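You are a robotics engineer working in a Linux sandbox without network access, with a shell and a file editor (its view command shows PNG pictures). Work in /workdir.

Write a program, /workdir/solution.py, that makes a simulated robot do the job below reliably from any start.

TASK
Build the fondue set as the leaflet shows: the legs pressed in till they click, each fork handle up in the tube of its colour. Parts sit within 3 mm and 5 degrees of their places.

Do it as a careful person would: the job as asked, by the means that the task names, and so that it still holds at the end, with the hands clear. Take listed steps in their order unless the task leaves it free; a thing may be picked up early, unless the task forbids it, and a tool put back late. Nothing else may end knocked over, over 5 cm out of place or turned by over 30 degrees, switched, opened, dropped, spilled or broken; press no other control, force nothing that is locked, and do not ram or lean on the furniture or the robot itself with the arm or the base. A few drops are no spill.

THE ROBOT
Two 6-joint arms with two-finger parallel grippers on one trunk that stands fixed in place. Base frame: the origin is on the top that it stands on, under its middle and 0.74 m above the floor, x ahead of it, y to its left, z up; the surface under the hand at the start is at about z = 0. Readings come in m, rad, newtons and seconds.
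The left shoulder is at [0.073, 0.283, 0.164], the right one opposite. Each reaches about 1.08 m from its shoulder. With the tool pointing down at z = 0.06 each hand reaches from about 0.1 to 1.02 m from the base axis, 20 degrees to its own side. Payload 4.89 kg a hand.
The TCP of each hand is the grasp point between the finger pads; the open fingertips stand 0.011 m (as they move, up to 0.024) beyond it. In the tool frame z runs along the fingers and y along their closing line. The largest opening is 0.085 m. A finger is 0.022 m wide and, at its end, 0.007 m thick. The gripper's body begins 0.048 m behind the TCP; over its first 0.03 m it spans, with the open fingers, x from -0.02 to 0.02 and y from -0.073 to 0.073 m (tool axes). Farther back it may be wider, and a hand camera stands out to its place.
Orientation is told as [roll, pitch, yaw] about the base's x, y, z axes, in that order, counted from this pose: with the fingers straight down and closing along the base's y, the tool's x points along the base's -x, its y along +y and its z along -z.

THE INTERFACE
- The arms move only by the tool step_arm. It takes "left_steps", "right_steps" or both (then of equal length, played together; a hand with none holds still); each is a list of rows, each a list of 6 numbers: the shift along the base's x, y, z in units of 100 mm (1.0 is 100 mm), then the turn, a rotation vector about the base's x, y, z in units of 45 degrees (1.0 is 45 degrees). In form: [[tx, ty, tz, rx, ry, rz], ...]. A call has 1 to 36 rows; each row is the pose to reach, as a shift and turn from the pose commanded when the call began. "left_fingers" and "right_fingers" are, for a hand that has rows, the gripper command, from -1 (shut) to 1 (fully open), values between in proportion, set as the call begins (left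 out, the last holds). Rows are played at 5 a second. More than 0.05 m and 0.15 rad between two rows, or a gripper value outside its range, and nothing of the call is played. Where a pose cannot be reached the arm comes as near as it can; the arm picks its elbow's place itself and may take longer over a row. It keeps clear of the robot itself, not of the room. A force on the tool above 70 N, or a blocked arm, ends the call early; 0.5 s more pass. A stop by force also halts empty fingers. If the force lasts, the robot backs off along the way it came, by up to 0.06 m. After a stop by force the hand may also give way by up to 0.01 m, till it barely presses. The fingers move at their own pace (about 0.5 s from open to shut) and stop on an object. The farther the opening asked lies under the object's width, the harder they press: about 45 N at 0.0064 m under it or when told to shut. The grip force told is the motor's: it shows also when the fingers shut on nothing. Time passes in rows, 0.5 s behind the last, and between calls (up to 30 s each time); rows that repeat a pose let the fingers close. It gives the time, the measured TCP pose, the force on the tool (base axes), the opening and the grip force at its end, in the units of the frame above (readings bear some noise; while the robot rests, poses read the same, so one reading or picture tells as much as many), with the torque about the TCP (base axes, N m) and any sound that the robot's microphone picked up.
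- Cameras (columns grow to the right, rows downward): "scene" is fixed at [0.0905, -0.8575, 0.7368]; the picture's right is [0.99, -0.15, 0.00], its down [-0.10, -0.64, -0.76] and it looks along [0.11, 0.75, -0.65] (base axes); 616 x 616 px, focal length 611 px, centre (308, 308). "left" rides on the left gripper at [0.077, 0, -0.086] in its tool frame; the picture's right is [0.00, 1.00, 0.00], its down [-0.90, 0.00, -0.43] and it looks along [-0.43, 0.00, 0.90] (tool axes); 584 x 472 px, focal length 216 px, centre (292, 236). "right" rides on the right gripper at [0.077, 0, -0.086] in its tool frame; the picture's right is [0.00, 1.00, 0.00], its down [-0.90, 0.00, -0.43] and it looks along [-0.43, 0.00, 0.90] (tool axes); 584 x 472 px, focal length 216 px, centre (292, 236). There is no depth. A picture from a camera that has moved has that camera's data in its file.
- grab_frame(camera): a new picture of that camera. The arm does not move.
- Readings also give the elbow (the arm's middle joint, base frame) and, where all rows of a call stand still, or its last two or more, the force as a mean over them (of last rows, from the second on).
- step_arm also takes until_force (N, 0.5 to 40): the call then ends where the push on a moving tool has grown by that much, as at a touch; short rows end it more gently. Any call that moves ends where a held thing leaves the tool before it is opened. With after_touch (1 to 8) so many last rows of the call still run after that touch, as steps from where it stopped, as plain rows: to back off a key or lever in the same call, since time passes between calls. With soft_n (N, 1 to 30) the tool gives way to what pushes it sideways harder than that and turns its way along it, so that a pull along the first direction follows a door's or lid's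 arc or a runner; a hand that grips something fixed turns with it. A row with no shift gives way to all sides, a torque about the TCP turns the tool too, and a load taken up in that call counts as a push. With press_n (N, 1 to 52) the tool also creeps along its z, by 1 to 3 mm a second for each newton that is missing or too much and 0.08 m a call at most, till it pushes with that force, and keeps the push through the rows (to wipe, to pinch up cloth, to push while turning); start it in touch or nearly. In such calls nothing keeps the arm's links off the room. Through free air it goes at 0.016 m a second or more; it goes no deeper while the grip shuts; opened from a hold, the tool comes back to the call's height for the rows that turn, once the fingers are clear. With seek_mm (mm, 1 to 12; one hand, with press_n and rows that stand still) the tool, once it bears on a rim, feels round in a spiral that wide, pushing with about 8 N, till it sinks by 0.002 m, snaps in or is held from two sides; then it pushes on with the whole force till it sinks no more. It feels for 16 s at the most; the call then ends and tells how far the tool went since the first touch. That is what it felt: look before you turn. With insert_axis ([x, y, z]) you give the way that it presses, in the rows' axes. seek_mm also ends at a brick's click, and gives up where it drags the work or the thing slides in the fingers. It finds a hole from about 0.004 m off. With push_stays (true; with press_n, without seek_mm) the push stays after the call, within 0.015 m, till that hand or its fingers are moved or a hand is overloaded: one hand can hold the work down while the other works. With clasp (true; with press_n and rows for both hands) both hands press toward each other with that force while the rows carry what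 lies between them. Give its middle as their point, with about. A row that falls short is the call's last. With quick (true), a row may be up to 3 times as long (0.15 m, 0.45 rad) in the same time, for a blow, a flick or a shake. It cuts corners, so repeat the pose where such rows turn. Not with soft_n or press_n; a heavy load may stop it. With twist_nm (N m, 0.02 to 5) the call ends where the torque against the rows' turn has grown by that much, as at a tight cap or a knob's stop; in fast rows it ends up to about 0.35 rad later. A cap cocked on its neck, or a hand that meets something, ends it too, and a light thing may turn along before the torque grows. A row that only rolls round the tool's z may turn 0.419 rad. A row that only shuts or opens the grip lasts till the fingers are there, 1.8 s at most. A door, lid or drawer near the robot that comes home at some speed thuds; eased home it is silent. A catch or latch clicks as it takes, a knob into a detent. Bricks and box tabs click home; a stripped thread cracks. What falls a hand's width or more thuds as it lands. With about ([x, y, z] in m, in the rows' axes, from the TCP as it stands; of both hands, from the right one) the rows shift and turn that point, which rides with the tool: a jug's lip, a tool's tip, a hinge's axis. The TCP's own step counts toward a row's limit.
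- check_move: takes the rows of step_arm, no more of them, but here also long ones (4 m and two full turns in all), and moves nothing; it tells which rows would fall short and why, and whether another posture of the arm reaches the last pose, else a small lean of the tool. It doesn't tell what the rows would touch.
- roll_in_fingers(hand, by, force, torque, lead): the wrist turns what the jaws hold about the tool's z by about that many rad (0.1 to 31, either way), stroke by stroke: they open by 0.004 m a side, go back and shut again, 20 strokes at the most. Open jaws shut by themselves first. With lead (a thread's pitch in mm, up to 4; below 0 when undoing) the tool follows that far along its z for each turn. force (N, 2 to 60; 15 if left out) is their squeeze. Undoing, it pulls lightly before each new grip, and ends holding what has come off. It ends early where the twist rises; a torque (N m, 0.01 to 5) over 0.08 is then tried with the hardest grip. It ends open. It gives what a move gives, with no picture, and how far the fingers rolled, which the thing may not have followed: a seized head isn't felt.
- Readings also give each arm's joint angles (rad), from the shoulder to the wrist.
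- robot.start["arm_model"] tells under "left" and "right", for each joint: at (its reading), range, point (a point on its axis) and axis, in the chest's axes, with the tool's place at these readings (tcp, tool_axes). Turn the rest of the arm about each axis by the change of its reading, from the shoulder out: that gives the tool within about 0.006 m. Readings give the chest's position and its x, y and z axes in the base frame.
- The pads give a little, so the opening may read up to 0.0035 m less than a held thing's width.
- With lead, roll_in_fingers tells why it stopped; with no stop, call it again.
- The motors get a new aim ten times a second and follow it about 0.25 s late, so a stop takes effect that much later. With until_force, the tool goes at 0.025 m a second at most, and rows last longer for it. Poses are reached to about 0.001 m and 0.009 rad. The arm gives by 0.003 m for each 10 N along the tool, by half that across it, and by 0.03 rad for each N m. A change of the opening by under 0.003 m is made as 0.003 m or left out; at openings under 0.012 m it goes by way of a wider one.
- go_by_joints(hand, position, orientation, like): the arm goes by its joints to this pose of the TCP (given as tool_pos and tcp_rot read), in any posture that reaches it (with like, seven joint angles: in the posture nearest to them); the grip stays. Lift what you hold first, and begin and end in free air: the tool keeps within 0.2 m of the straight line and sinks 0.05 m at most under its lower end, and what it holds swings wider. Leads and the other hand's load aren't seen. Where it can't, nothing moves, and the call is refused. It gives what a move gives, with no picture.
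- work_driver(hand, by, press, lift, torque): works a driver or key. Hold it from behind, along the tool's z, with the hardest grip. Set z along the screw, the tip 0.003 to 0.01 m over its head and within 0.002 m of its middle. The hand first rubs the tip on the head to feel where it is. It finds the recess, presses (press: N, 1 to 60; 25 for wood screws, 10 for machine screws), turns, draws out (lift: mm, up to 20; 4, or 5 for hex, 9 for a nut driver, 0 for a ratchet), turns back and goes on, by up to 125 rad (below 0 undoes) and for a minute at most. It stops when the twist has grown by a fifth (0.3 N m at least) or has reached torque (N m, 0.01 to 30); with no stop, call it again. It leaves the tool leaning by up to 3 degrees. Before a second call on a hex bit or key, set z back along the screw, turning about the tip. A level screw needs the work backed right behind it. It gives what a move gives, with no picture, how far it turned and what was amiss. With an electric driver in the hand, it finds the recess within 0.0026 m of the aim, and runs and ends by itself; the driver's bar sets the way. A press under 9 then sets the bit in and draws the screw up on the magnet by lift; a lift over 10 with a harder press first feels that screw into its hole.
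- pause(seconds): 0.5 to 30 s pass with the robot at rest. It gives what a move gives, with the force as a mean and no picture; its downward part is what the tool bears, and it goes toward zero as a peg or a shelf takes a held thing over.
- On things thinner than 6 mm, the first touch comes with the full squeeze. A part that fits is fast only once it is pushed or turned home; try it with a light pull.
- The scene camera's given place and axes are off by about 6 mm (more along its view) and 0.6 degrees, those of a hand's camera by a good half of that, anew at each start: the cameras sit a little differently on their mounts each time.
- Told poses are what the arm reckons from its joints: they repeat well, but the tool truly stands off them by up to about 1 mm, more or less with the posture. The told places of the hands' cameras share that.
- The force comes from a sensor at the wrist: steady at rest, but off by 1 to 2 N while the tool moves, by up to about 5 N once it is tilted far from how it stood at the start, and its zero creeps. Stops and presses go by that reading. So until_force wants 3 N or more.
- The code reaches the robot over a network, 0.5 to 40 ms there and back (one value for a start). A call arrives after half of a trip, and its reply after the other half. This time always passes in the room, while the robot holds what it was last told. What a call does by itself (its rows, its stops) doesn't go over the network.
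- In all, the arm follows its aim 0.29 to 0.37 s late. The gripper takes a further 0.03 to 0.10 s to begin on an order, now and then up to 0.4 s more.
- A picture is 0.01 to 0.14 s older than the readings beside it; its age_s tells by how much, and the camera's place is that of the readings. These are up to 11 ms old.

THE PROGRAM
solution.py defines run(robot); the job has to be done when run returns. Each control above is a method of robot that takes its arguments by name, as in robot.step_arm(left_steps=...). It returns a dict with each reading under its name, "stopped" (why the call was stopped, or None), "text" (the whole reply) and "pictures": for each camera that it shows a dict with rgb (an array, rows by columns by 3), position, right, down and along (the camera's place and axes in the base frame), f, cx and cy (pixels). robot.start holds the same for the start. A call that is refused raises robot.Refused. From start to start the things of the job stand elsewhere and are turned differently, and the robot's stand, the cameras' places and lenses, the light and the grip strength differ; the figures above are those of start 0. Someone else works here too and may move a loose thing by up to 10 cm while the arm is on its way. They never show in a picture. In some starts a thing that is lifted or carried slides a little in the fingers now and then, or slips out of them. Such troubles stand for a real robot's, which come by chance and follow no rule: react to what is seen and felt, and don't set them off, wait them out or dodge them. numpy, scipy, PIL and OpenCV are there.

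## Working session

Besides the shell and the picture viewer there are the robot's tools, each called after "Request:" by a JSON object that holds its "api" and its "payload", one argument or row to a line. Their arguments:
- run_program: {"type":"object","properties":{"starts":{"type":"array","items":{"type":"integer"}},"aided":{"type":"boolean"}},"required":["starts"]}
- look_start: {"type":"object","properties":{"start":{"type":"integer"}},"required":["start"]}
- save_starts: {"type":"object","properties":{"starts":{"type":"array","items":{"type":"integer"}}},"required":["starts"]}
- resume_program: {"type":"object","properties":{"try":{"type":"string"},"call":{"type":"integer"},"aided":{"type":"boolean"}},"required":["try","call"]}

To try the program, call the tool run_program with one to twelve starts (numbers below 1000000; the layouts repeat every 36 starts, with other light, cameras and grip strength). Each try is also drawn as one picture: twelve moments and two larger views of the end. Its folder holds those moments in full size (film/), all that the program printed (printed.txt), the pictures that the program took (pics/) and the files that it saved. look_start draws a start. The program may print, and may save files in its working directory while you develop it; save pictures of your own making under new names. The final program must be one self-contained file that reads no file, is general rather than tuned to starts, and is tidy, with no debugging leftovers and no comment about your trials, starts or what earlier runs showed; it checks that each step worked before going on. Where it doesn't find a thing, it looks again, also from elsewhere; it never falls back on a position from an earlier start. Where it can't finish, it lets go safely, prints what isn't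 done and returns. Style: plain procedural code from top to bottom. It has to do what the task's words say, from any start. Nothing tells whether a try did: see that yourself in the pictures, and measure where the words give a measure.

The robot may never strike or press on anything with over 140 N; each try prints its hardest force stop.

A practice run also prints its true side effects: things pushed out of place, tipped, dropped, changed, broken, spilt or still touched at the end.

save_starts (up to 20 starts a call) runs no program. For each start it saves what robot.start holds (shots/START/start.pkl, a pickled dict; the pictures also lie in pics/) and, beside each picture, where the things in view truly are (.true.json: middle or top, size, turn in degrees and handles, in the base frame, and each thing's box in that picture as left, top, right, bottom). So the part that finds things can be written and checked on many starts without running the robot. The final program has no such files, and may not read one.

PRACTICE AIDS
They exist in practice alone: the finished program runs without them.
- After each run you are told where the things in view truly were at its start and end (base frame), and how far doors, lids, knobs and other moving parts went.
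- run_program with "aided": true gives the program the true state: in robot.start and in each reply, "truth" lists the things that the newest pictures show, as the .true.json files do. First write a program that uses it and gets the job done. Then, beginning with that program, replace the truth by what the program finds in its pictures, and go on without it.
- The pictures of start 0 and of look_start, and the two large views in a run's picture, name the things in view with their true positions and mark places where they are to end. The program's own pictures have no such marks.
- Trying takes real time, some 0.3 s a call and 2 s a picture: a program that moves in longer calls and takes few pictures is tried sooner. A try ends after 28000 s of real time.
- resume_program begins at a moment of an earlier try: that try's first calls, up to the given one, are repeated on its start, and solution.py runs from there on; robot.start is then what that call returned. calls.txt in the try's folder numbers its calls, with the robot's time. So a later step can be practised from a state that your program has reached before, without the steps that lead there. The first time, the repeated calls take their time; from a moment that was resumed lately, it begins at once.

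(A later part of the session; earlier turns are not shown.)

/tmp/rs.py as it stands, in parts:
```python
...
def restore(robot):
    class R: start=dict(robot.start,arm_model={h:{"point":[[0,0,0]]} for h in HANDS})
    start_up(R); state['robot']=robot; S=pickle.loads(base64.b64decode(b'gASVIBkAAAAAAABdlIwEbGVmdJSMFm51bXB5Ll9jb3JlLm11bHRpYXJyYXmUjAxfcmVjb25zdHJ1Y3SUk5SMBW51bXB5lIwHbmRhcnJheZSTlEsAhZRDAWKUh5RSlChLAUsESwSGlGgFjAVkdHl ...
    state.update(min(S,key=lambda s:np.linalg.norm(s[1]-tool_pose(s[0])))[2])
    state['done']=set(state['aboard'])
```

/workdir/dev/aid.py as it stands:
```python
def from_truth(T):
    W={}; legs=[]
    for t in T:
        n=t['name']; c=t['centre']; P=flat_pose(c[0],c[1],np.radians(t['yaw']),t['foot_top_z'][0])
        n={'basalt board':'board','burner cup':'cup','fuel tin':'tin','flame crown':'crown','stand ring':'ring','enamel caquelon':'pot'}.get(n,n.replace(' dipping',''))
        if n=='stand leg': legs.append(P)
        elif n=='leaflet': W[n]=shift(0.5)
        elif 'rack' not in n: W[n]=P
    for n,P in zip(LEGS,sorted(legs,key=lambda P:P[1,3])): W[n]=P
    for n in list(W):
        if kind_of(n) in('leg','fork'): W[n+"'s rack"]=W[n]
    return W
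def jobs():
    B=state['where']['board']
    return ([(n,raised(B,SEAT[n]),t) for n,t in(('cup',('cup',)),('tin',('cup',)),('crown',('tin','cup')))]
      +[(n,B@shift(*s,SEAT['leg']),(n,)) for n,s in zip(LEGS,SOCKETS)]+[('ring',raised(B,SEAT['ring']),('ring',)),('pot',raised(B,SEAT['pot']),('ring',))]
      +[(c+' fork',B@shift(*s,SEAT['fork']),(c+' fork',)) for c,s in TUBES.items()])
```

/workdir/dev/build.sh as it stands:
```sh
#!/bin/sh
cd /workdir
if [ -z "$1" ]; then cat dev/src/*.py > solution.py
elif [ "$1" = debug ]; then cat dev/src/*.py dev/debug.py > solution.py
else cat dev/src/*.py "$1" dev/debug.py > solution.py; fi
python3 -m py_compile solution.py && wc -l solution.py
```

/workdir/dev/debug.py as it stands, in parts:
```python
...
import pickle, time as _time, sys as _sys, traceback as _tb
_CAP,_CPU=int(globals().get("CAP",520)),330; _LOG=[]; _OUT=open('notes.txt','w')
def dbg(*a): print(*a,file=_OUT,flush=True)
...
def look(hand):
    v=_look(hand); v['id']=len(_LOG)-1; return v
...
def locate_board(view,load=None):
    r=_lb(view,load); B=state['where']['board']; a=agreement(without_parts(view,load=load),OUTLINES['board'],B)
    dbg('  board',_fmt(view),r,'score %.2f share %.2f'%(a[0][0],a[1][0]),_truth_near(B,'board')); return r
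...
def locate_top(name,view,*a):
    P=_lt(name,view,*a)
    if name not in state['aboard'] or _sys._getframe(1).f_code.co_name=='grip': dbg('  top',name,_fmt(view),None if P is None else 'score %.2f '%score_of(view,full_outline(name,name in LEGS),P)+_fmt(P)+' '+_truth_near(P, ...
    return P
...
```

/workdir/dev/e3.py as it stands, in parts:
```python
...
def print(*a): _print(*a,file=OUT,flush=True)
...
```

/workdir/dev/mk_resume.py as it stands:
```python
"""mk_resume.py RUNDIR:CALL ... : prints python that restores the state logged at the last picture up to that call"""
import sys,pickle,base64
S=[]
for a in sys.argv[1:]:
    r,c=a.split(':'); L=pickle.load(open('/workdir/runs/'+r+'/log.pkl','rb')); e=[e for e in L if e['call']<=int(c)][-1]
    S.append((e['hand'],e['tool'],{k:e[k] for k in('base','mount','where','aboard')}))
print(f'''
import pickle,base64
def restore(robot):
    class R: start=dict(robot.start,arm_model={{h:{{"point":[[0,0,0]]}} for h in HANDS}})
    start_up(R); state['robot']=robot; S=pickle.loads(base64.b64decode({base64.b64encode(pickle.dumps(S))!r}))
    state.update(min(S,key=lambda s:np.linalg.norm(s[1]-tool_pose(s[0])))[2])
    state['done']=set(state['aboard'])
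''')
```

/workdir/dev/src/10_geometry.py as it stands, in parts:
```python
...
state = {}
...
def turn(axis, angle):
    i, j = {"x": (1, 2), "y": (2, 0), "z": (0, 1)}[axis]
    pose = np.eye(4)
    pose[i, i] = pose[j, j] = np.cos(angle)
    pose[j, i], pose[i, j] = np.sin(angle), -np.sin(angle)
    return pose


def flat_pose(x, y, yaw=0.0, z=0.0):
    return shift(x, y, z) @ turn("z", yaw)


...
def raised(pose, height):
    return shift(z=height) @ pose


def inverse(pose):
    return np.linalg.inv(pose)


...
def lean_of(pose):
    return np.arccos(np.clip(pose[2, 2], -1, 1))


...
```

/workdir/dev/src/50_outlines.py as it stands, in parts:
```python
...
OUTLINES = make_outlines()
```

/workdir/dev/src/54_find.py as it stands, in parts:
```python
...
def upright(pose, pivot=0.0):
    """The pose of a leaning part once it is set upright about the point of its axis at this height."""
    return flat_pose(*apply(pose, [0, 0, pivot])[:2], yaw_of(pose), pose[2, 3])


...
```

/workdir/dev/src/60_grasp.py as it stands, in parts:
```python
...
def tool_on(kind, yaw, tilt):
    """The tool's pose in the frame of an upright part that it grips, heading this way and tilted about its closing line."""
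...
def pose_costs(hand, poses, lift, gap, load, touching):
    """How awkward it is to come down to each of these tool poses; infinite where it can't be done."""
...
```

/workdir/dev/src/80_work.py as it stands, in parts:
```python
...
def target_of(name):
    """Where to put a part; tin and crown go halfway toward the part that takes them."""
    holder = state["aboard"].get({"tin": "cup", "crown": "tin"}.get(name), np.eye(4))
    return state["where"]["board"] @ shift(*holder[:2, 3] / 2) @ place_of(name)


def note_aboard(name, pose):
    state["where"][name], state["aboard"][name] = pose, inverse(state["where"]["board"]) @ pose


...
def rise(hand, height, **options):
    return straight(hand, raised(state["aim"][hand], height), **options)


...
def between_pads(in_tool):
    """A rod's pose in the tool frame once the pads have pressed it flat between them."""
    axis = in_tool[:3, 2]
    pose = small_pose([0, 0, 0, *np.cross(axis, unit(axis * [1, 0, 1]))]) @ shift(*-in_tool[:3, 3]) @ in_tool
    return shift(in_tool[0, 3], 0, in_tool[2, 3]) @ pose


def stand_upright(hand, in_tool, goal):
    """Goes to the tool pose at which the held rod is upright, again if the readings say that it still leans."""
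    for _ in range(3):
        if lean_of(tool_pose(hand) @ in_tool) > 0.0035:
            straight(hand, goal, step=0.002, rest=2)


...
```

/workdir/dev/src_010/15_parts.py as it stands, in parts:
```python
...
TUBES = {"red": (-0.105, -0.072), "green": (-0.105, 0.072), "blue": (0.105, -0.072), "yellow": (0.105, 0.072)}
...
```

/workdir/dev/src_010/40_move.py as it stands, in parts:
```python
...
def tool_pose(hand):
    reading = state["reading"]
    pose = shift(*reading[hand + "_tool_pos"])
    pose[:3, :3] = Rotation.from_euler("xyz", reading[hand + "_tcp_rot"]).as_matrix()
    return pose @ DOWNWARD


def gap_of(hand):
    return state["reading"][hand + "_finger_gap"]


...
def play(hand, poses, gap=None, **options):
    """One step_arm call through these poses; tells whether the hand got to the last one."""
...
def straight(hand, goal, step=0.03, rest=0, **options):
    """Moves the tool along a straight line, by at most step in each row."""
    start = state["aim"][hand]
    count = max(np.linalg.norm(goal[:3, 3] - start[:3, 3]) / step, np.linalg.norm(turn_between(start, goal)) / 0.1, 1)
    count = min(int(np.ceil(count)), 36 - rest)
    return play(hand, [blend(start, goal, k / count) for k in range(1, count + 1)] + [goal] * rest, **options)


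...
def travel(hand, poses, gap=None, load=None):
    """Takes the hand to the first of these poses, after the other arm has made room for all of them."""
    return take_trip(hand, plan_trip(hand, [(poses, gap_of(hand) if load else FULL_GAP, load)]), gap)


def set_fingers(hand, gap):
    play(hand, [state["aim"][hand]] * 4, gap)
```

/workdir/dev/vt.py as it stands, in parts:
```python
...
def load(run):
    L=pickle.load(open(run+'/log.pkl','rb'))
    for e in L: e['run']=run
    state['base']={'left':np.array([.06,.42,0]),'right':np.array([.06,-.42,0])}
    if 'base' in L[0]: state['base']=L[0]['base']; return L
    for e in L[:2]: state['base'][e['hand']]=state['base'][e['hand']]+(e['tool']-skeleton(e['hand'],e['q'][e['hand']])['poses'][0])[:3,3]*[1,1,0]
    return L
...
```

Request:
{"api": "resume_program", "payload": {
  "try": "012_start36",
  "call": 471,
  "aided": true
}}

```text
start 36: the program ran to its end; ended at 1271 s after 515 calls; force stops 0; side effects: none; picture: runs/013_start36/film.png
truly, at the start (base frame, m): basalt board middle [0.359, -0.024, 0.036], turned -90.0 degrees; burner cup middle [0.209, -0.418, 0.012], turned 70.0 degrees; fuel tin middle [0.125, 0.031, 0.016], turned -59.0 degrees; flame crown middle [0.114, -0.153, 0.009], turned -116.0 degrees; stand ring middle [0.443, 0.234, 0.005], turned -90.0 degrees; enamel caquelon middle [0.377, -0.283, 0.035], turned -98.0 degrees; green dipping fork middle [0.315, 0.384, 0.101], turned -73.0 degrees; blue dipping fork middle [0.367, 0.401, 0.101], turned -73.0 degrees; yellow dipping fork middle [0.42, 0.417, 0.101], turned -73.0 degrees; red dipping fork middle [0.473, 0.433, 0.101], turned -73.0 degrees; stand leg middle [0.177, 0.284, 0.057], turned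 124.0 degrees; stand leg middle [0.207, 0.238, 0.057], turned 124.0 degrees; stand leg middle [0.238, 0.192, 0.057], turned 124.0 degrees; leaflet middle [0.596, -0.134, 0.133], turned -86.0 degrees; fork rack middle [0.394, 0.409, 0.016], turned 17.0 degrees; leg rack middle [0.207, 0.238, 0.016], turned -56.0 degrees
truly, at the end (base frame, m): basalt board middle [0.359, -0.024, 0.036], turned -90.0 degrees; burner cup middle [0.36, -0.024, 0.028], turned 172.0 degrees; fuel tin middle [0.36, -0.025, 0.036], turned 46.0 degrees; flame crown middle [0.36, -0.025, 0.049], turned -83.0 degrees; stand ring middle [0.359, -0.024, 0.109], turned -90.0 degrees; enamel caquelon middle [0.358, -0.025, 0.137], turned -82.0 degrees; green dipping fork middle [0.433, 0.082, 0.109], turned -127.0 degrees; blue dipping fork middle [0.292, -0.129, 0.109], turned -146.0 degrees; yellow dipping fork middle [0.432, -0.125, 0.109], turned -124.0 degrees; red dipping fork middle [0.291, 0.077, 0.109], turned -124.0 degrees; stand leg middle [0.326, -0.081, 0.065], turned 78.0 degrees; stand leg middle [0.327, 0.033, 0.065], turned 144.0 degrees; stand leg middle [0.425, -0.024, 0.065], turned 90.0 degrees; fork rack middle [0.393, 0.408, 0.016], turned 17.0 degrees; leg rack middle [0.208, 0.237, 0.016], turned -56.0 degrees; leaflet middle [0.596, -0.134, 0.133], turned -86.0 degrees
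```

```bash
cd /workdir; cut -c1-200 runs/013_start36/notes.txt | head -70
```

```text
   #1 run:1416 l t=828.9 p=[0.3989, 0.1188, 0.2613] F=[1.6, 0.2, -0.5] g=0.0852 {left_fingers:1} 
   #2 run:1416 l t=832.2 p=[0.4326, 0.2406, 0.1302] F=[3.0, -0.7, -0.8] g=0.0852 {left_fingers:1} 
R eye 55 0.16
R [0.05098395 0.58930582]
   #3 run:1420 r t=836.9 p=[0.4329, 0.0802, 0.2604] F=[0.1, 0.6, 0.6] g=0.042 {right_fingers:-0.01176} 
  board v0 True score 0.30 share 0.27 ERR 2.5 -0.8 -0.3 yaw -0.3 tilt 0
   #5 run:1421 r t=839.9 p=[0.4337, 0.0799, 0.1901] F=[-0.3, 1.0, 0.4] g=0.042  
   #7 run:1424 r t=841.4 p=[0.4305, 0.08, 0.1905] F=[0.2, 0.3, -0.1] g=0.042  
   #8 run:1424 r t=843.3 p=[0.4306, 0.0801, 0.1907] F=[0.2, 0.5, 0.7] g=0.0129 {right_fingers:-1} 
   #10 run:1432 r t=845.4 p=[0.4364, 0.0797, 0.1902] F=[-1.0, 1.3, -0.1] g=0.0129  
   #12 run:1432 r t=847.0 p=[0.4364, 0.0797, 0.1902] F=[-0.8, 1.1, -0.1] g=0.0129  
   #14 run:1432 r t=848.8 p=[0.4368, 0.0802, 0.1904] F=[-1.0, 0.9, 0.0] g=0.0129  
   #16 run:1435 r t=850.5 p=[0.4368, 0.0803, 0.1903] F=[-0.5, 0.4, -0.5] g=0.0153 {right_fingers:-0.6471} 
   #19 run:1437 r t=852.3 p=[0.4368, 0.0803, 0.1903] F=[-0.3, 0.7, -0.5] g=0.0153  
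   #21 run:1438 r t=854.2 p=[0.4368, 0.0803, 0.1903] F=[-0.2, 0.6, -0.4] g=0.0423 {right_fingers:-0.01176} 
R 0 before -1.08/-3.0 held 0.85/-2.4 [-1.0, 0.9, 0.0] staged -2.25/-3.3 -2.27/-3.3 -2.23/-3.4 end [-3.55  0.75] 3
   #24 run:1424 r t=856.3 p=[0.4268, 0.0798, 0.1904] F=[0.2, 0.7, -0.6] g=0.0423  
   #25 run:1424 r t=858.0 p=[0.4271, 0.0799, 0.1905] F=[-0.1, 0.2, 2.7] g=0.0129 {right_fingers:-1} 
   #27 run:1432 r t=860.7 p=[0.4375, 0.0802, 0.1906] F=[-0.8, 1.0, 0.1] g=0.0129  
   #29 run:1432 r t=862.4 p=[0.4392, 0.0797, 0.1906] F=[-1.3, 0.8, -0.2] g=0.0129  
   #31 run:1432 r t=864.0 p=[0.4397, 0.0802, 0.1906] F=[-0.9, 0.6, -0.1] g=0.0129  
   #33 run:1435 r t=865.8 p=[0.4398, 0.0803, 0.1903] F=[0.2, 0.6, -0.2] g=0.0153 {right_fingers:-0.6471} 
   #36 run:1437 r t=867.6 p=[0.4398, 0.0803, 0.1903] F=[-0.1, 0.7, -0.1] g=0.0153  
   #38 run:1438 r t=869.5 p=[0.4398, 0.0803, 0.1903] F=[0.2, 0.5, -0.2] g=0.0423 {right_fingers:-0.01176} 
R 1 before -2.38/-3.0 held 1.15/-2.2 [-0.9, 0.6, -0.1] staged 1.00/-1.8 0.98/-1.8 1.04/-1.9 end [1.2 0.1] 2
   #41 run:1424 r t=870.9 p=[0.437, 0.0798, 0.1902] F=[0.2, 0.9, 0.0] g=0.0423  
   #42 run:1424 r t=872.8 p=[0.437, 0.0798, 0.1904] F=[0.3, 0.5, 0.7] g=0.0129 {right_fingers:-1} 
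   #44 run:1432 r t=874.7 p=[0.4334, 0.08, 0.1904] F=[-0.6, 1.4, -0.3] g=0.0129  
   #46 run:1432 r t=876.3 p=[0.4331, 0.08, 0.1904] F=[-0.7, 1.3, -0.4] g=0.0129  
   #48 run:1432 r t=878.0 p=[0.4328, 0.0798, 0.1903] F=[-0.7, 2.1, 0.0] g=0.0129  
   #50 run:1435 r t=879.7 p=[0.434, 0.0798, 0.1903] F=[0.5, 0.7, -0.1] g=0.0153 {right_fingers:-0.6471} 
   #53 run:1437 r t=881.4 p=[0.434, 0.0798, 0.1903] F=[0.7, 1.0, -0.3] g=0.0153  
   #55 run:1438 r t=883.3 p=[0.434, 0.0798, 0.1903] F=[0.5, 0.9, -0.2] g=0.0423 {right_fingers:-0.01176} 
R 2 before 1.01/-1.9 held 0.71/-3.0 [-0.7, 2.1, 0.0] staged 0.44/-2.2 0.37/-2.1 0.52/-2.4 end [ 0.32 -0.1 ] 1
   #58 run:1424 r t=884.7 p=[0.4348, 0.0795, 0.1901] F=[0.6, 0.6, -0.1] g=0.0423  
   #59 run:1424 r t=886.6 p=[0.4351, 0.0794, 0.191] F=[0.4, 0.9, 0.6] g=0.0129 {right_fingers:-1} 
   #61 run:1432 r t=888.3 p=[0.4355, 0.0798, 0.1906] F=[-1.1, 1.0, 0.1] g=0.0129  
   #63 run:1432 r t=889.9 p=[0.4348, 0.0803, 0.1909] F=[-1.4, 0.9, -0.1] g=0.0129  
   #65 run:1432 r t=891.5 p=[0.4355, 0.0804, 0.1909] F=[-1.3, 1.3, -0.1] g=0.0129  
   #67 run:1435 r t=892.8 p=[0.4358, 0.0802, 0.1909] F=[0.4, 0.7, -0.6] g=0.0153 {right_fingers:-0.6471} 
   #70 run:1437 r t=894.6 p=[0.4358, 0.0802, 0.1909] F=[0.2, 0.9, -0.5] g=0.0153  
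   #72 run:1438 r t=896.4 p=[0.4358, 0.0802, 0.1909] F=[0.2, 0.8, -0.3] g=0.0423 {right_fingers:-0.01176} 
R 3 before 0.50/-2.2 held 1.08/-2.8 [-1.3, 1.3, -0.1] staged -0.03/-3.4 0.02/-2.6 -1.89/-3.9 end [-3.35  0.91] 3
   #75 run:1424 r t=898.2 p=[0.4283, 0.0796, 0.19] F=[0.7, 0.5, -0.1] g=0.0423  
   #76 run:1424 r t=899.9 p=[0.4284, 0.0797, 0.1901] F=[0.4, 1.7, 0.4] g=0.0129 {right_fingers:-1} 
   #78 run:1432 r t=902.5 p=[0.4395, 0.0801, 0.1898] F=[-1.2, 0.5, -0.1] g=0.0129  
   #80 run:1432 r t=904.1 p=[0.4407, 0.0798, 0.1898] F=[-1.1, 0.9, -0.1] g=0.0129  
   #82 run:1432 r t=905.8 p=[0.4414, 0.08, 0.1899] F=[-0.6, 0.9, 0.0] g=0.0129  
   #84 run:1435 r t=907.5 p=[0.4414, 0.0801, 0.1899] F=[-0.1, 0.4, -0.3] g=0.0156 {right_fingers:-0.6471} 
   #87 run:1437 r t=909.3 p=[0.4414, 0.0801, 0.1899] F=[0.0, 0.4, 0.0] g=0.0156  
   #89 run:1438 r t=911.2 p=[0.4414, 0.0801, 0.1899] F=[-0.1, 0.6, -0.3] g=0.0423 {right_fingers:-0.01176} 
R 4 before -2.04/-3.7 held 1.67/-2.8 [-0.6, 0.9, 0.0] staged 1.69/-2.7 1.70/-2.7 1.72/-2.7 end [ 1.34 -0.04] 2
   #92 run:1424 r t=912.6 p=[0.4388, 0.0795, 0.1897] F=[0.5, 0.4, -0.1] g=0.0423  
   #93 run:1424 r t=914.5 p=[0.4387, 0.0795, 0.19] F=[-0.1, 0.9, -0.2] g=0.0129 {right_fingers:-1} 
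   #95 run:1432 r t=916.6 p=[0.4343, 0.0803, 0.1901] F=[-0.2, 1.8, 0.1] g=0.0129  
   #97 run:1432 r t=918.2 p=[0.4338, 0.0805, 0.1901] F=[-0.8, 1.3, 0.1] g=0.0129  
   #99 run:1432 r t=919.9 p=[0.4336, 0.0795, 0.1899] F=[-1.3, 0.9, 0.2] g=0.0129  
   #101 run:1435 r t=921.6 p=[0.4335, 0.0796, 0.1899] F=[0.2, 0.7, -0.1] g=0.0156 {right_fingers:-0.6471} 
   #104 run:1437 r t=923.4 p=[0.4335, 0.0796, 0.1898] F=[0.4, 0.7, -0.1] g=0.0156  
   #106 run:1438 r t=925.2 p=[0.4335, 0.0795, 0.1898] F=[0.1, 0.6, -0.2] g=0.0423 {right_fingers:-0.01176} 
R 5 before 1.59/-2.5 held 0.69/-2.9 [-1.3, 0.9, 0.2] staged -0.18/-3.0 1.10/-2.4 3.11/-4.3 end [2.09 0.54] 3
   #109 run:1424 r t=927.2 p=[0.4428, 0.0805, 0.19] F=[-0.2, 0.7, 0.2] g=0.0423  
   #110 run:1424 r t=928.9 p=[0.4429, 0.0807, 0.1907] F=[-0.2, 0.5, 2.3] g=0.0129 {right_fingers:-1} 
   #112 run:1432 r t=931.0 p=[0.4382, 0.08, 0.1909] F=[-0.6, 1.5, 0.3] g=0.0129  
   #114 run:1432 r t=932.7 p=[0.4377, 0.0798, 0.1909] F=[-0.6, 1.5, -0.1] g=0.0129  
   #116 run:1432 r t=934.4 p=[0.4371, 0.0801, 0.191] F=[-0.7, 1.1, 0.5] g=0.0129  
   #118 run:1435 r t=936.1 p=[0.4377, 0.0791, 0.1909] F=[1.1, 0.6, 0.1] g=0.0156 {right_fingers:-0.6471} 
   #121 run:1437 r t=938.0 p=[0.4377, 0.0791, 0.191] F=[0.8, 0.3, 0.3] g=0.0156  
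   #123 run:1438 r t=939.9 p=[0.4377, 0.0791, 0.191] F=[0.7, 0.5, 0.2] g=0.0423 {right_fingers:-0.01176} 
R 6 before 2.93/-3.9 held 0.77/-2.3 [-0.7, 1.1, 0.5] staged 0.06/-3.3 0.06/-3.3 -0.02/-3.2 end [-0.55 -2.5 ] 3
```

```bash
cd /workdir; grep "^R" runs/013_start36/notes.txt | cut -c3-200 | tail -24; python3 - <<'E'
import pickle,cv2,numpy as np
L=pickle.load(open('/workdir/runs/012_start36/log.pkl','rb'))
print([(i,e['tag']) for i,e in enumerate(L[:8])])
a=cv2.imread('/workdir/runs/013_start36/v003.png'); b=cv2.imread('/workdir/runs/012_start36/v003.png')
cv2.imwrite('/tmp/f.jpg',np.hstack([cv2.resize(a[0:330,190:400],None,fx=3,fy=3,interpolation=cv2.INTER_CUBIC),cv2.resize(b[130:295,240:345],None,fx=6,fy=6,interpolation=cv2.INTER_CUBIC)]))
E
```

```text
6 before 2.93/-3.9 held 0.77/-2.3 [-0.7, 1.1, 0.5] staged 0.06/-3.3 0.06/-3.3 -0.02/-3.2 end [-0.55 -2.5 ] 3
7 before 0.30/-3.7 held 1.35/-3.3 [-1.4, 2.5, -0.2] staged 1.86/-2.9 1.86/-2.9 2.13/-3.2 end [1.55 0.35] 2
8 before 1.81/-2.8 held 0.23/-1.5 [-1.0, 1.7, 0.2] staged -0.04/-3.1 0.82/-3.2 -2.34/-3.1 end [-3.48  0.73] 3
9 before -2.47/-2.9 held 0.74/-2.2 [-0.6, 1.2, 0.4] staged 1.20/-3.1 1.12/-2.9 1.15/-3.0 end [ 0.53 -0.02] 1
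10 before 1.13/-3.0 held 1.43/-2.7 [-0.6, 1.4, 0.1] staged 2.41/-3.6 2.35/-3.5 2.57/-3.8 end [ 1.75 -0.27] 2
11 before 2.30/-3.4 held 0.23/-2.6 [-1.9, 1.7, 0.8] staged -2.05/-2.1 -2.12/-2.0 -2.15/-1.9 end [-2.16 -0.52] 2
12 before -2.02/-2.1 held 1.09/-3.0 [-0.9, 1.6, 0.2] staged -2.55/-2.9 -2.62/-2.8 -2.60/-2.9 end [-3.65  0.5 ] 3
13 before -2.48/-3.0 held 1.47/-3.1 [-0.8, 1.3, 0.1] staged 1.41/-3.0 1.39/-2.9 1.39/-2.9 end [1.03 0.24] 2
14 before 1.26/-2.7 held 0.49/-2.1 [-1.0, 1.8, 0.0] staged 2.32/-3.5 2.37/-3.6 2.39/-3.6 end [ 1.81 -0.44] 2
15 before 2.49/-3.8 held 0.88/-2.4 [-1.1, 1.7, 0.6] staged 2.39/-3.6 2.51/-3.7 2.35/-3.4 end [ 1.75 -0.19] 2
16 before 2.44/-3.6 held 1.34/-2.5 [-1.3, 1.5, 0.7] staged 1.49/-2.8 1.57/-2.9 1.33/-2.5 end [1.2  0.14] 2
17 before 1.30/-2.5 held 0.27/-2.7 [-0.7, 1.6, 0.6] staged 0.34/-4.3 0.50/-4.4 -0.11/-3.6 end [-3.69  0.99] 3
18 before -2.76/-2.4 held 0.92/-2.5 [-1.1, 1.2, 0.7] staged -0.23/-2.9 0.03/-1.3 2.96/-3.6 end [2.2  0.14] 3
19 before 2.86/-3.4 held 1.81/-3.8 [-1.3, 3.0, 0.7] staged 1.25/-2.4 1.30/-2.6 1.32/-2.6 end [ 1.18 -0.19] 2
20 before 1.22/-2.4 held 0.50/-2.0 [-0.2, 2.0, 0.6] staged 0.03/-2.7 0.07/-3.4 -2.27/-3.4 end [-3.61  0.73] 3
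21 before -2.81/-2.5 held 1.29/-3.2 [-1.3, 1.6, 0.8] staged 1.48/-3.4 1.44/-3.3 1.32/-3.1 end [ 0.83 -0.11] 1
22 before 1.34/-3.1 held 1.31/-2.5 [-1.1, 1.8, 1.2] staged 3.33/-4.3 3.22/-4.1 2.92/-3.5 end [ 2.33 -0.32] 3
23 before 2.99/-3.7 held 0.31/-2.8 [-1.2, 2.1, 0.7] staged -2.02/-2.1 -2.75/-1.5 -2.25/-2.7 end [-3.24 -0.5 ] 3
24 before -2.27/-2.7 held 0.74/-2.3 [-0.7, 1.5, 1.2] staged 1.84/-3.2 3.28/-4.0 3.19/-3.9 end [2.31 0.67] 3
25 before 3.19/-3.9 held 1.40/-2.7 [-0.9, 2.3, -0.1] staged 2.98/-4.0 3.07/-4.1 2.91/-3.8 end [ 2.2  -0.44] 3
26 before 2.95/-3.9 held 0.04/-1.4 [-0.1, 1.4, 0.3] staged 2.59/-3.7 2.48/-3.5 2.51/-3.5 end [ 1.98 -0.39] 3
27 before 2.63/-3.8 held 0.83/-2.4 [-0.6, 1.5, 0.0] staged -2.67/-2.8 -2.60/-2.9 -2.56/-3.0 end [-3.67  0.69] 3
28 before -2.54/-3.0 held 1.31/-2.5 [-1.1, 0.6, 0.2] staged 2.36/-3.4 2.37/-3.4 2.51/-3.6 end [ 1.88 -0.31] 2
29 before 2.27/-3.2 held -0.41/-0.6 [-0.4, 2.4, 0.2] staged 0.26/-2.7 0.21/-2.7 0.18/-2.6 end [-0.14  1.16] 1
[(0, 'install:1313 green fork'), (1, 'grip:1189 green fork'), (2, 'grip:1195 green fork'), (3, 'lift_out:1217 green fork'), (4, 'put:1252 green fork'), (5, 'put:1252 green fork'), (6, 'install:1327 green fork'), (7, 'install:1313 green fork')]
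```

View /tmp/f.jpg

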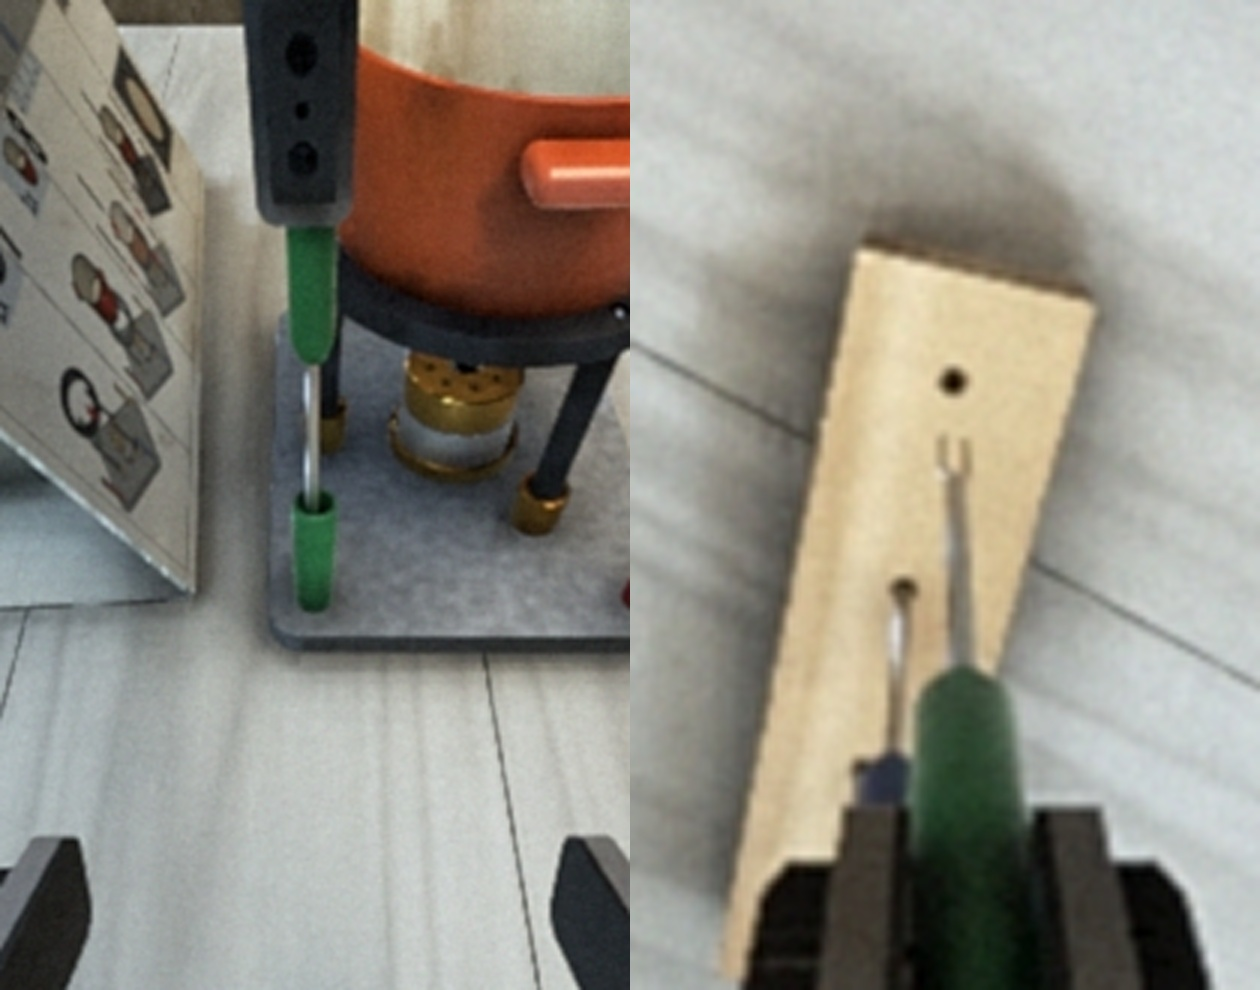

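```bash
cd /workdir; cat > /tmp/t3.py <<'E'
exec(open('/workdir/dev/vt.py').read())
import collections
D=collections.defaultdict(list); pts=[]
for r in ('011_start36','012_start36','013_start36'):
    L=load('/workdir/runs/'+r); last={}
    for e in L:
        if e['gap']<0.025: continue
        B=[t for t in e['truth'] if 'board' in t['name']]
        for t in e['truth']:
            c=t['name'].split()[0]
            if 'dipping' in t['name'] and abs(t['foot_top_z'][0]-.016)<.002 and B:
                key=(tuple(t['centre']),t['tilt'],t['yaw'])
                if last.get(c)==key: continue
                last[c]=key; pts.append((c,*t['centre'][:2],t['tilt'],*B[0]['centre'][:2],B[0]['yaw']))
print(collections.Counter(p[4:] for p in pts))
for c in TUBES:
    P=np.array([p[1:4] for p in pts if p[0]==c]); Q=P[P[:,2]==3]
    s=least_squares(lambda x:np.hypot(*(Q[:,:2]*1000-x[:2]).T)-x[2],[*P[:,:2].mean(0)*1000,4]).x
    m=np.hypot(*(P[:,:2]*1000-s[:2]).T); print(c,len(P),s)
    for t in range(6):
        if (P[:,2]==t).any(): print('  tilt',t,(P[:,2]==t).sum(),m[P[:,2]==t].mean().round(2),np.sort(m[P[:,2]==t]).round(1)[:24])
E
OPENBLAS_NUM_THREADS=1 python3 /tmp/t3.py
```

```text
Counter({(0.359, -0.024, -90.0): 238, (0.36, -0.024, -90.0): 20})
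red 27 [287.68  80.83   4.72]
  tilt 0 3 0.78 [0.4 0.9 1.1]
  tilt 2 3 2.79 [2.5 3.  3. ]
  tilt 3 20 4.72 [4.1 4.4 4.4 4.4 4.4 4.4 4.5 4.5 4.5 4.7 4.8 4.9 5.1 5.1 5.1 5.1 5.1 5.1 5.1 5.2]
  tilt 4 1 4.84 [4.8]
green 191 [431.48  80.46   4.28]
  tilt 0 31 1.08 [0.7 0.7 0.7 0.7 0.7 0.7 0.7 0.7 0.7 0.7 0.7 0.7 0.7 0.7 0.7 0.7 0.7 0.7 1.6 1.6 1.6 1.6 1.6 1.6]
  tilt 1 55 1.86 [0.7 0.7 0.7 0.7 0.7 1.5 1.6 1.6 1.6 1.6 1.6 1.6 1.6 1.6 1.6 1.6 1.6 1.6 1.6 1.6 1.6 1.6 1.6 1.6]
  tilt 2 35 3.18 [2.5 2.6 2.6 2.6 2.6 2.6 2.6 2.6 2.6 2.6 2.6 2.6 2.6 2.9 2.9 2.9 3.5 3.5 3.5 3.5 3.5 3.5 3.5 3.5]
  tilt 3 55 4.28 [3.5 3.5 3.5 3.5 3.5 3.5 3.5 3.8 3.8 3.8 3.8 3.8 3.8 3.8 3.8 4.3 4.3 4.3 4.3 4.3 4.3 4.3 4.3 4.5]
  tilt 4 15 4.57 [4.3 4.3 4.3 4.3 4.5 4.5 4.5 4.5 4.6 4.6 4.7 4.8 4.9 4.9 4.9]
blue 19 [ 287.17 -129.37    4.42]
  tilt 0 4 0.77 [0.4 0.4 0.9 1.4]
  tilt 1 4 1.33 [0.9 0.9 1.2 2.3]
  tilt 3 9 4.42 [3.8 4.2 4.2 4.4 4.5 4.5 4.6 4.6 4.8]
  tilt 4 2 5.19 [5.2 5.2]
yellow 21 [ 431.46 -129.67    4.5 ]
  tilt 0 2 0.69 [0.6 0.8]
  tilt 1 2 2.19 [1.4 3. ]
  tilt 2 2 3.97 [3.5 4.4]
  tilt 3 12 4.5 [3.7 4.2 4.2 4.2 4.4 4.4 4.4 4.7 4.9 4.9 5.  5. ]
  tilt 4 3 4.89 [4.8 4.8 5.1]
```

```bash
cd /workdir; python3 dev/mk_resume.py 012_start36:266 > /tmp/rs.py
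cat > /tmp/e9_body.py <<'E'
def run(robot):
    restore(robot); rng=np.random.default_rng(0); hand='left'; name='green fork'; o=OUTLINES['held '+name]
    note_aboard(name,target_of(name)); T=flat_pose(*target_of(name)[:2,3],0,.016)@tool_on('fork',0,0)
    heads=[turn('z',a) for a in np.radians(np.arange(0,360,30))]
    picks=np.array([flat_pose(*T[:2,3],0,.016)@h@tool_on('fork',0,0) for h in heads]); c=pose_costs(hand,picks,.07,.042,None,(name,))
    k=int(np.argmin(c+np.roll(c,-3))); H=[heads[k],heads[(k+3)%12]]
    travel(hand,[raised(picks[k],.07),picks[k]],.042); locate_board(look(hand)); C=flat_pose(*target_of(name)[:2,3],0,.016); foot=C.copy()
    def lv(P,T): return np.round(np.degrees([P[:3,2]@T[:3,0],P[:3,2]@T[:3,1]]),2)
    up=False
    for trial in range(72):
        G=H[trial%2]@tool_on('fork',0,0); pick=foot@G; y=pick[:3,1]; pick[:3,3]+=y*((C-foot)[:3,3]@y)
        straight(hand,raised(pick,.06),step=.02); straight(hand,pick,step=.015,rest=2)
        seen=locate_top(name,look(hand),foot); set_fingers(hand,0.0); T=tool_pose(hand); F0=state['reading'][hand+'_contact_force'][2]
        in_tool=between_pads(inverse(T)@seen); P=T@in_tool
        if up: in_tool=inverse(T)@upright(P,.17)
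        foot=upright(T@in_tool); foot=flat_pose(*foot[:2,3],0,.016)
        goal=upright(T@in_tool)@inverse(in_tool); V=trial//2%4
        stand_upright(hand,in_tool,goal)
        if V==1: straight(hand,raised(goal,.001),rest=2)
        if V==3: straight(hand,raised(goal,.003),rest=1); straight(hand,raised(goal,.0003),step=.001,rest=2)
        if V==2: play(hand,[state['aim'][hand]]*3,0.0115)
        v=look(hand); T1=tool_pose(hand); held=locate_top(name,v,foot); F1=state['reading'][hand+'_contact_force']; g0=gap_of(hand)
        play(hand,[state['aim'][hand]]*1,0.015); mid=locate_top(name,look(hand),foot); g=gap_of(hand)
        play(hand,[state['aim'][hand]]*4); set_fingers(hand,.042)
        end=locate_top(name,look(hand),foot); t=[t for t in _LOG[-1]['truth'] if t['name'].startswith('green')][0]
        dbg('R',trial,'UP' if up else 'LE','V%d'%V,'seen',lv(seen,T),'tool',lv(T1@in_tool,T),'held',held is None or lv(held,T),F1,g0,g,'mid',mid is None or lv(mid,T),'end',lv(end,T),t['tilt'])
        up=lean_of(end)<.025
        rise(hand,.06,step=.02)
CAP=1300
E
cat /tmp/rs.py /tmp/e9_body.py > dev/e9.py; sed -i 's/^_CAP,_CPU=int(globals().get("CAP",520)),330/_CAP,_CPU=int(globals().get("CAP",900)),500/' dev/debug.py; sh dev/build.sh dev/e9.py
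```

```text
1519 solution.py
```

Request:
{"api": "resume_program", "payload": {
  "try": "012_start36",
  "call": 471,
  "aided": true
}}

```text
start 36: the program ran to its end; ended at 2083 s after 935 calls; force stops 0; side effects: none; picture: runs/014_start36/film.png
truly, at the start (base frame, m): basalt board middle [0.359, -0.024, 0.036], turned -90.0 degrees; burner cup middle [0.209, -0.418, 0.012], turned 70.0 degrees; fuel tin middle [0.125, 0.031, 0.016], turned -59.0 degrees; flame crown middle [0.114, -0.153, 0.009], turned -116.0 degrees; stand ring middle [0.443, 0.234, 0.005], turned -90.0 degrees; enamel caquelon middle [0.377, -0.283, 0.035], turned -98.0 degrees; green dipping fork middle [0.315, 0.384, 0.101], turned -73.0 degrees; blue dipping fork middle [0.367, 0.401, 0.101], turned -73.0 degrees; yellow dipping fork middle [0.42, 0.417, 0.101], turned -73.0 degrees; red dipping fork middle [0.473, 0.433, 0.101], turned -73.0 degrees; stand leg middle [0.177, 0.284, 0.057], turned 124.0 degrees; stand leg middle [0.207, 0.238, 0.057], turned 124.0 degrees; stand leg middle [0.238, 0.192, 0.057], turned 124.0 degrees; leaflet middle [0.596, -0.134, 0.133], turned -86.0 degrees; fork rack middle [0.394, 0.409, 0.016], turned 17.0 degrees; leg rack middle [0.207, 0.238, 0.016], turned -56.0 degrees
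truly, at the end (base frame, m): basalt board middle [0.36, -0.024, 0.036], turned -90.0 degrees; stand ring middle [0.36, -0.024, 0.109], turned -91.0 degrees; enamel caquelon middle [0.361, -0.025, 0.137], turned -89.0 degrees; green dipping fork middle [0.432, 0.081, 0.109], turned -138.0 degrees; blue dipping fork middle [0.285, -0.126, 0.109], turned -146.0 degrees; yellow dipping fork middle [0.435, -0.126, 0.109], turned -124.0 degrees; red dipping fork middle [0.291, 0.077, 0.109], turned -122.0 degrees; stand leg middle [0.326, -0.081, 0.065], turned 78.0 degrees; stand leg middle [0.327, 0.033, 0.065], turned 144.0 degrees; leaflet middle [0.596, -0.134, 0.133], turned -86.0 degrees; leg rack middle [0.208, 0.237, 0.016], turned -56.0 degrees; fork rack middle [0.393, 0.408, 0.016], turned 17.0 degrees
```

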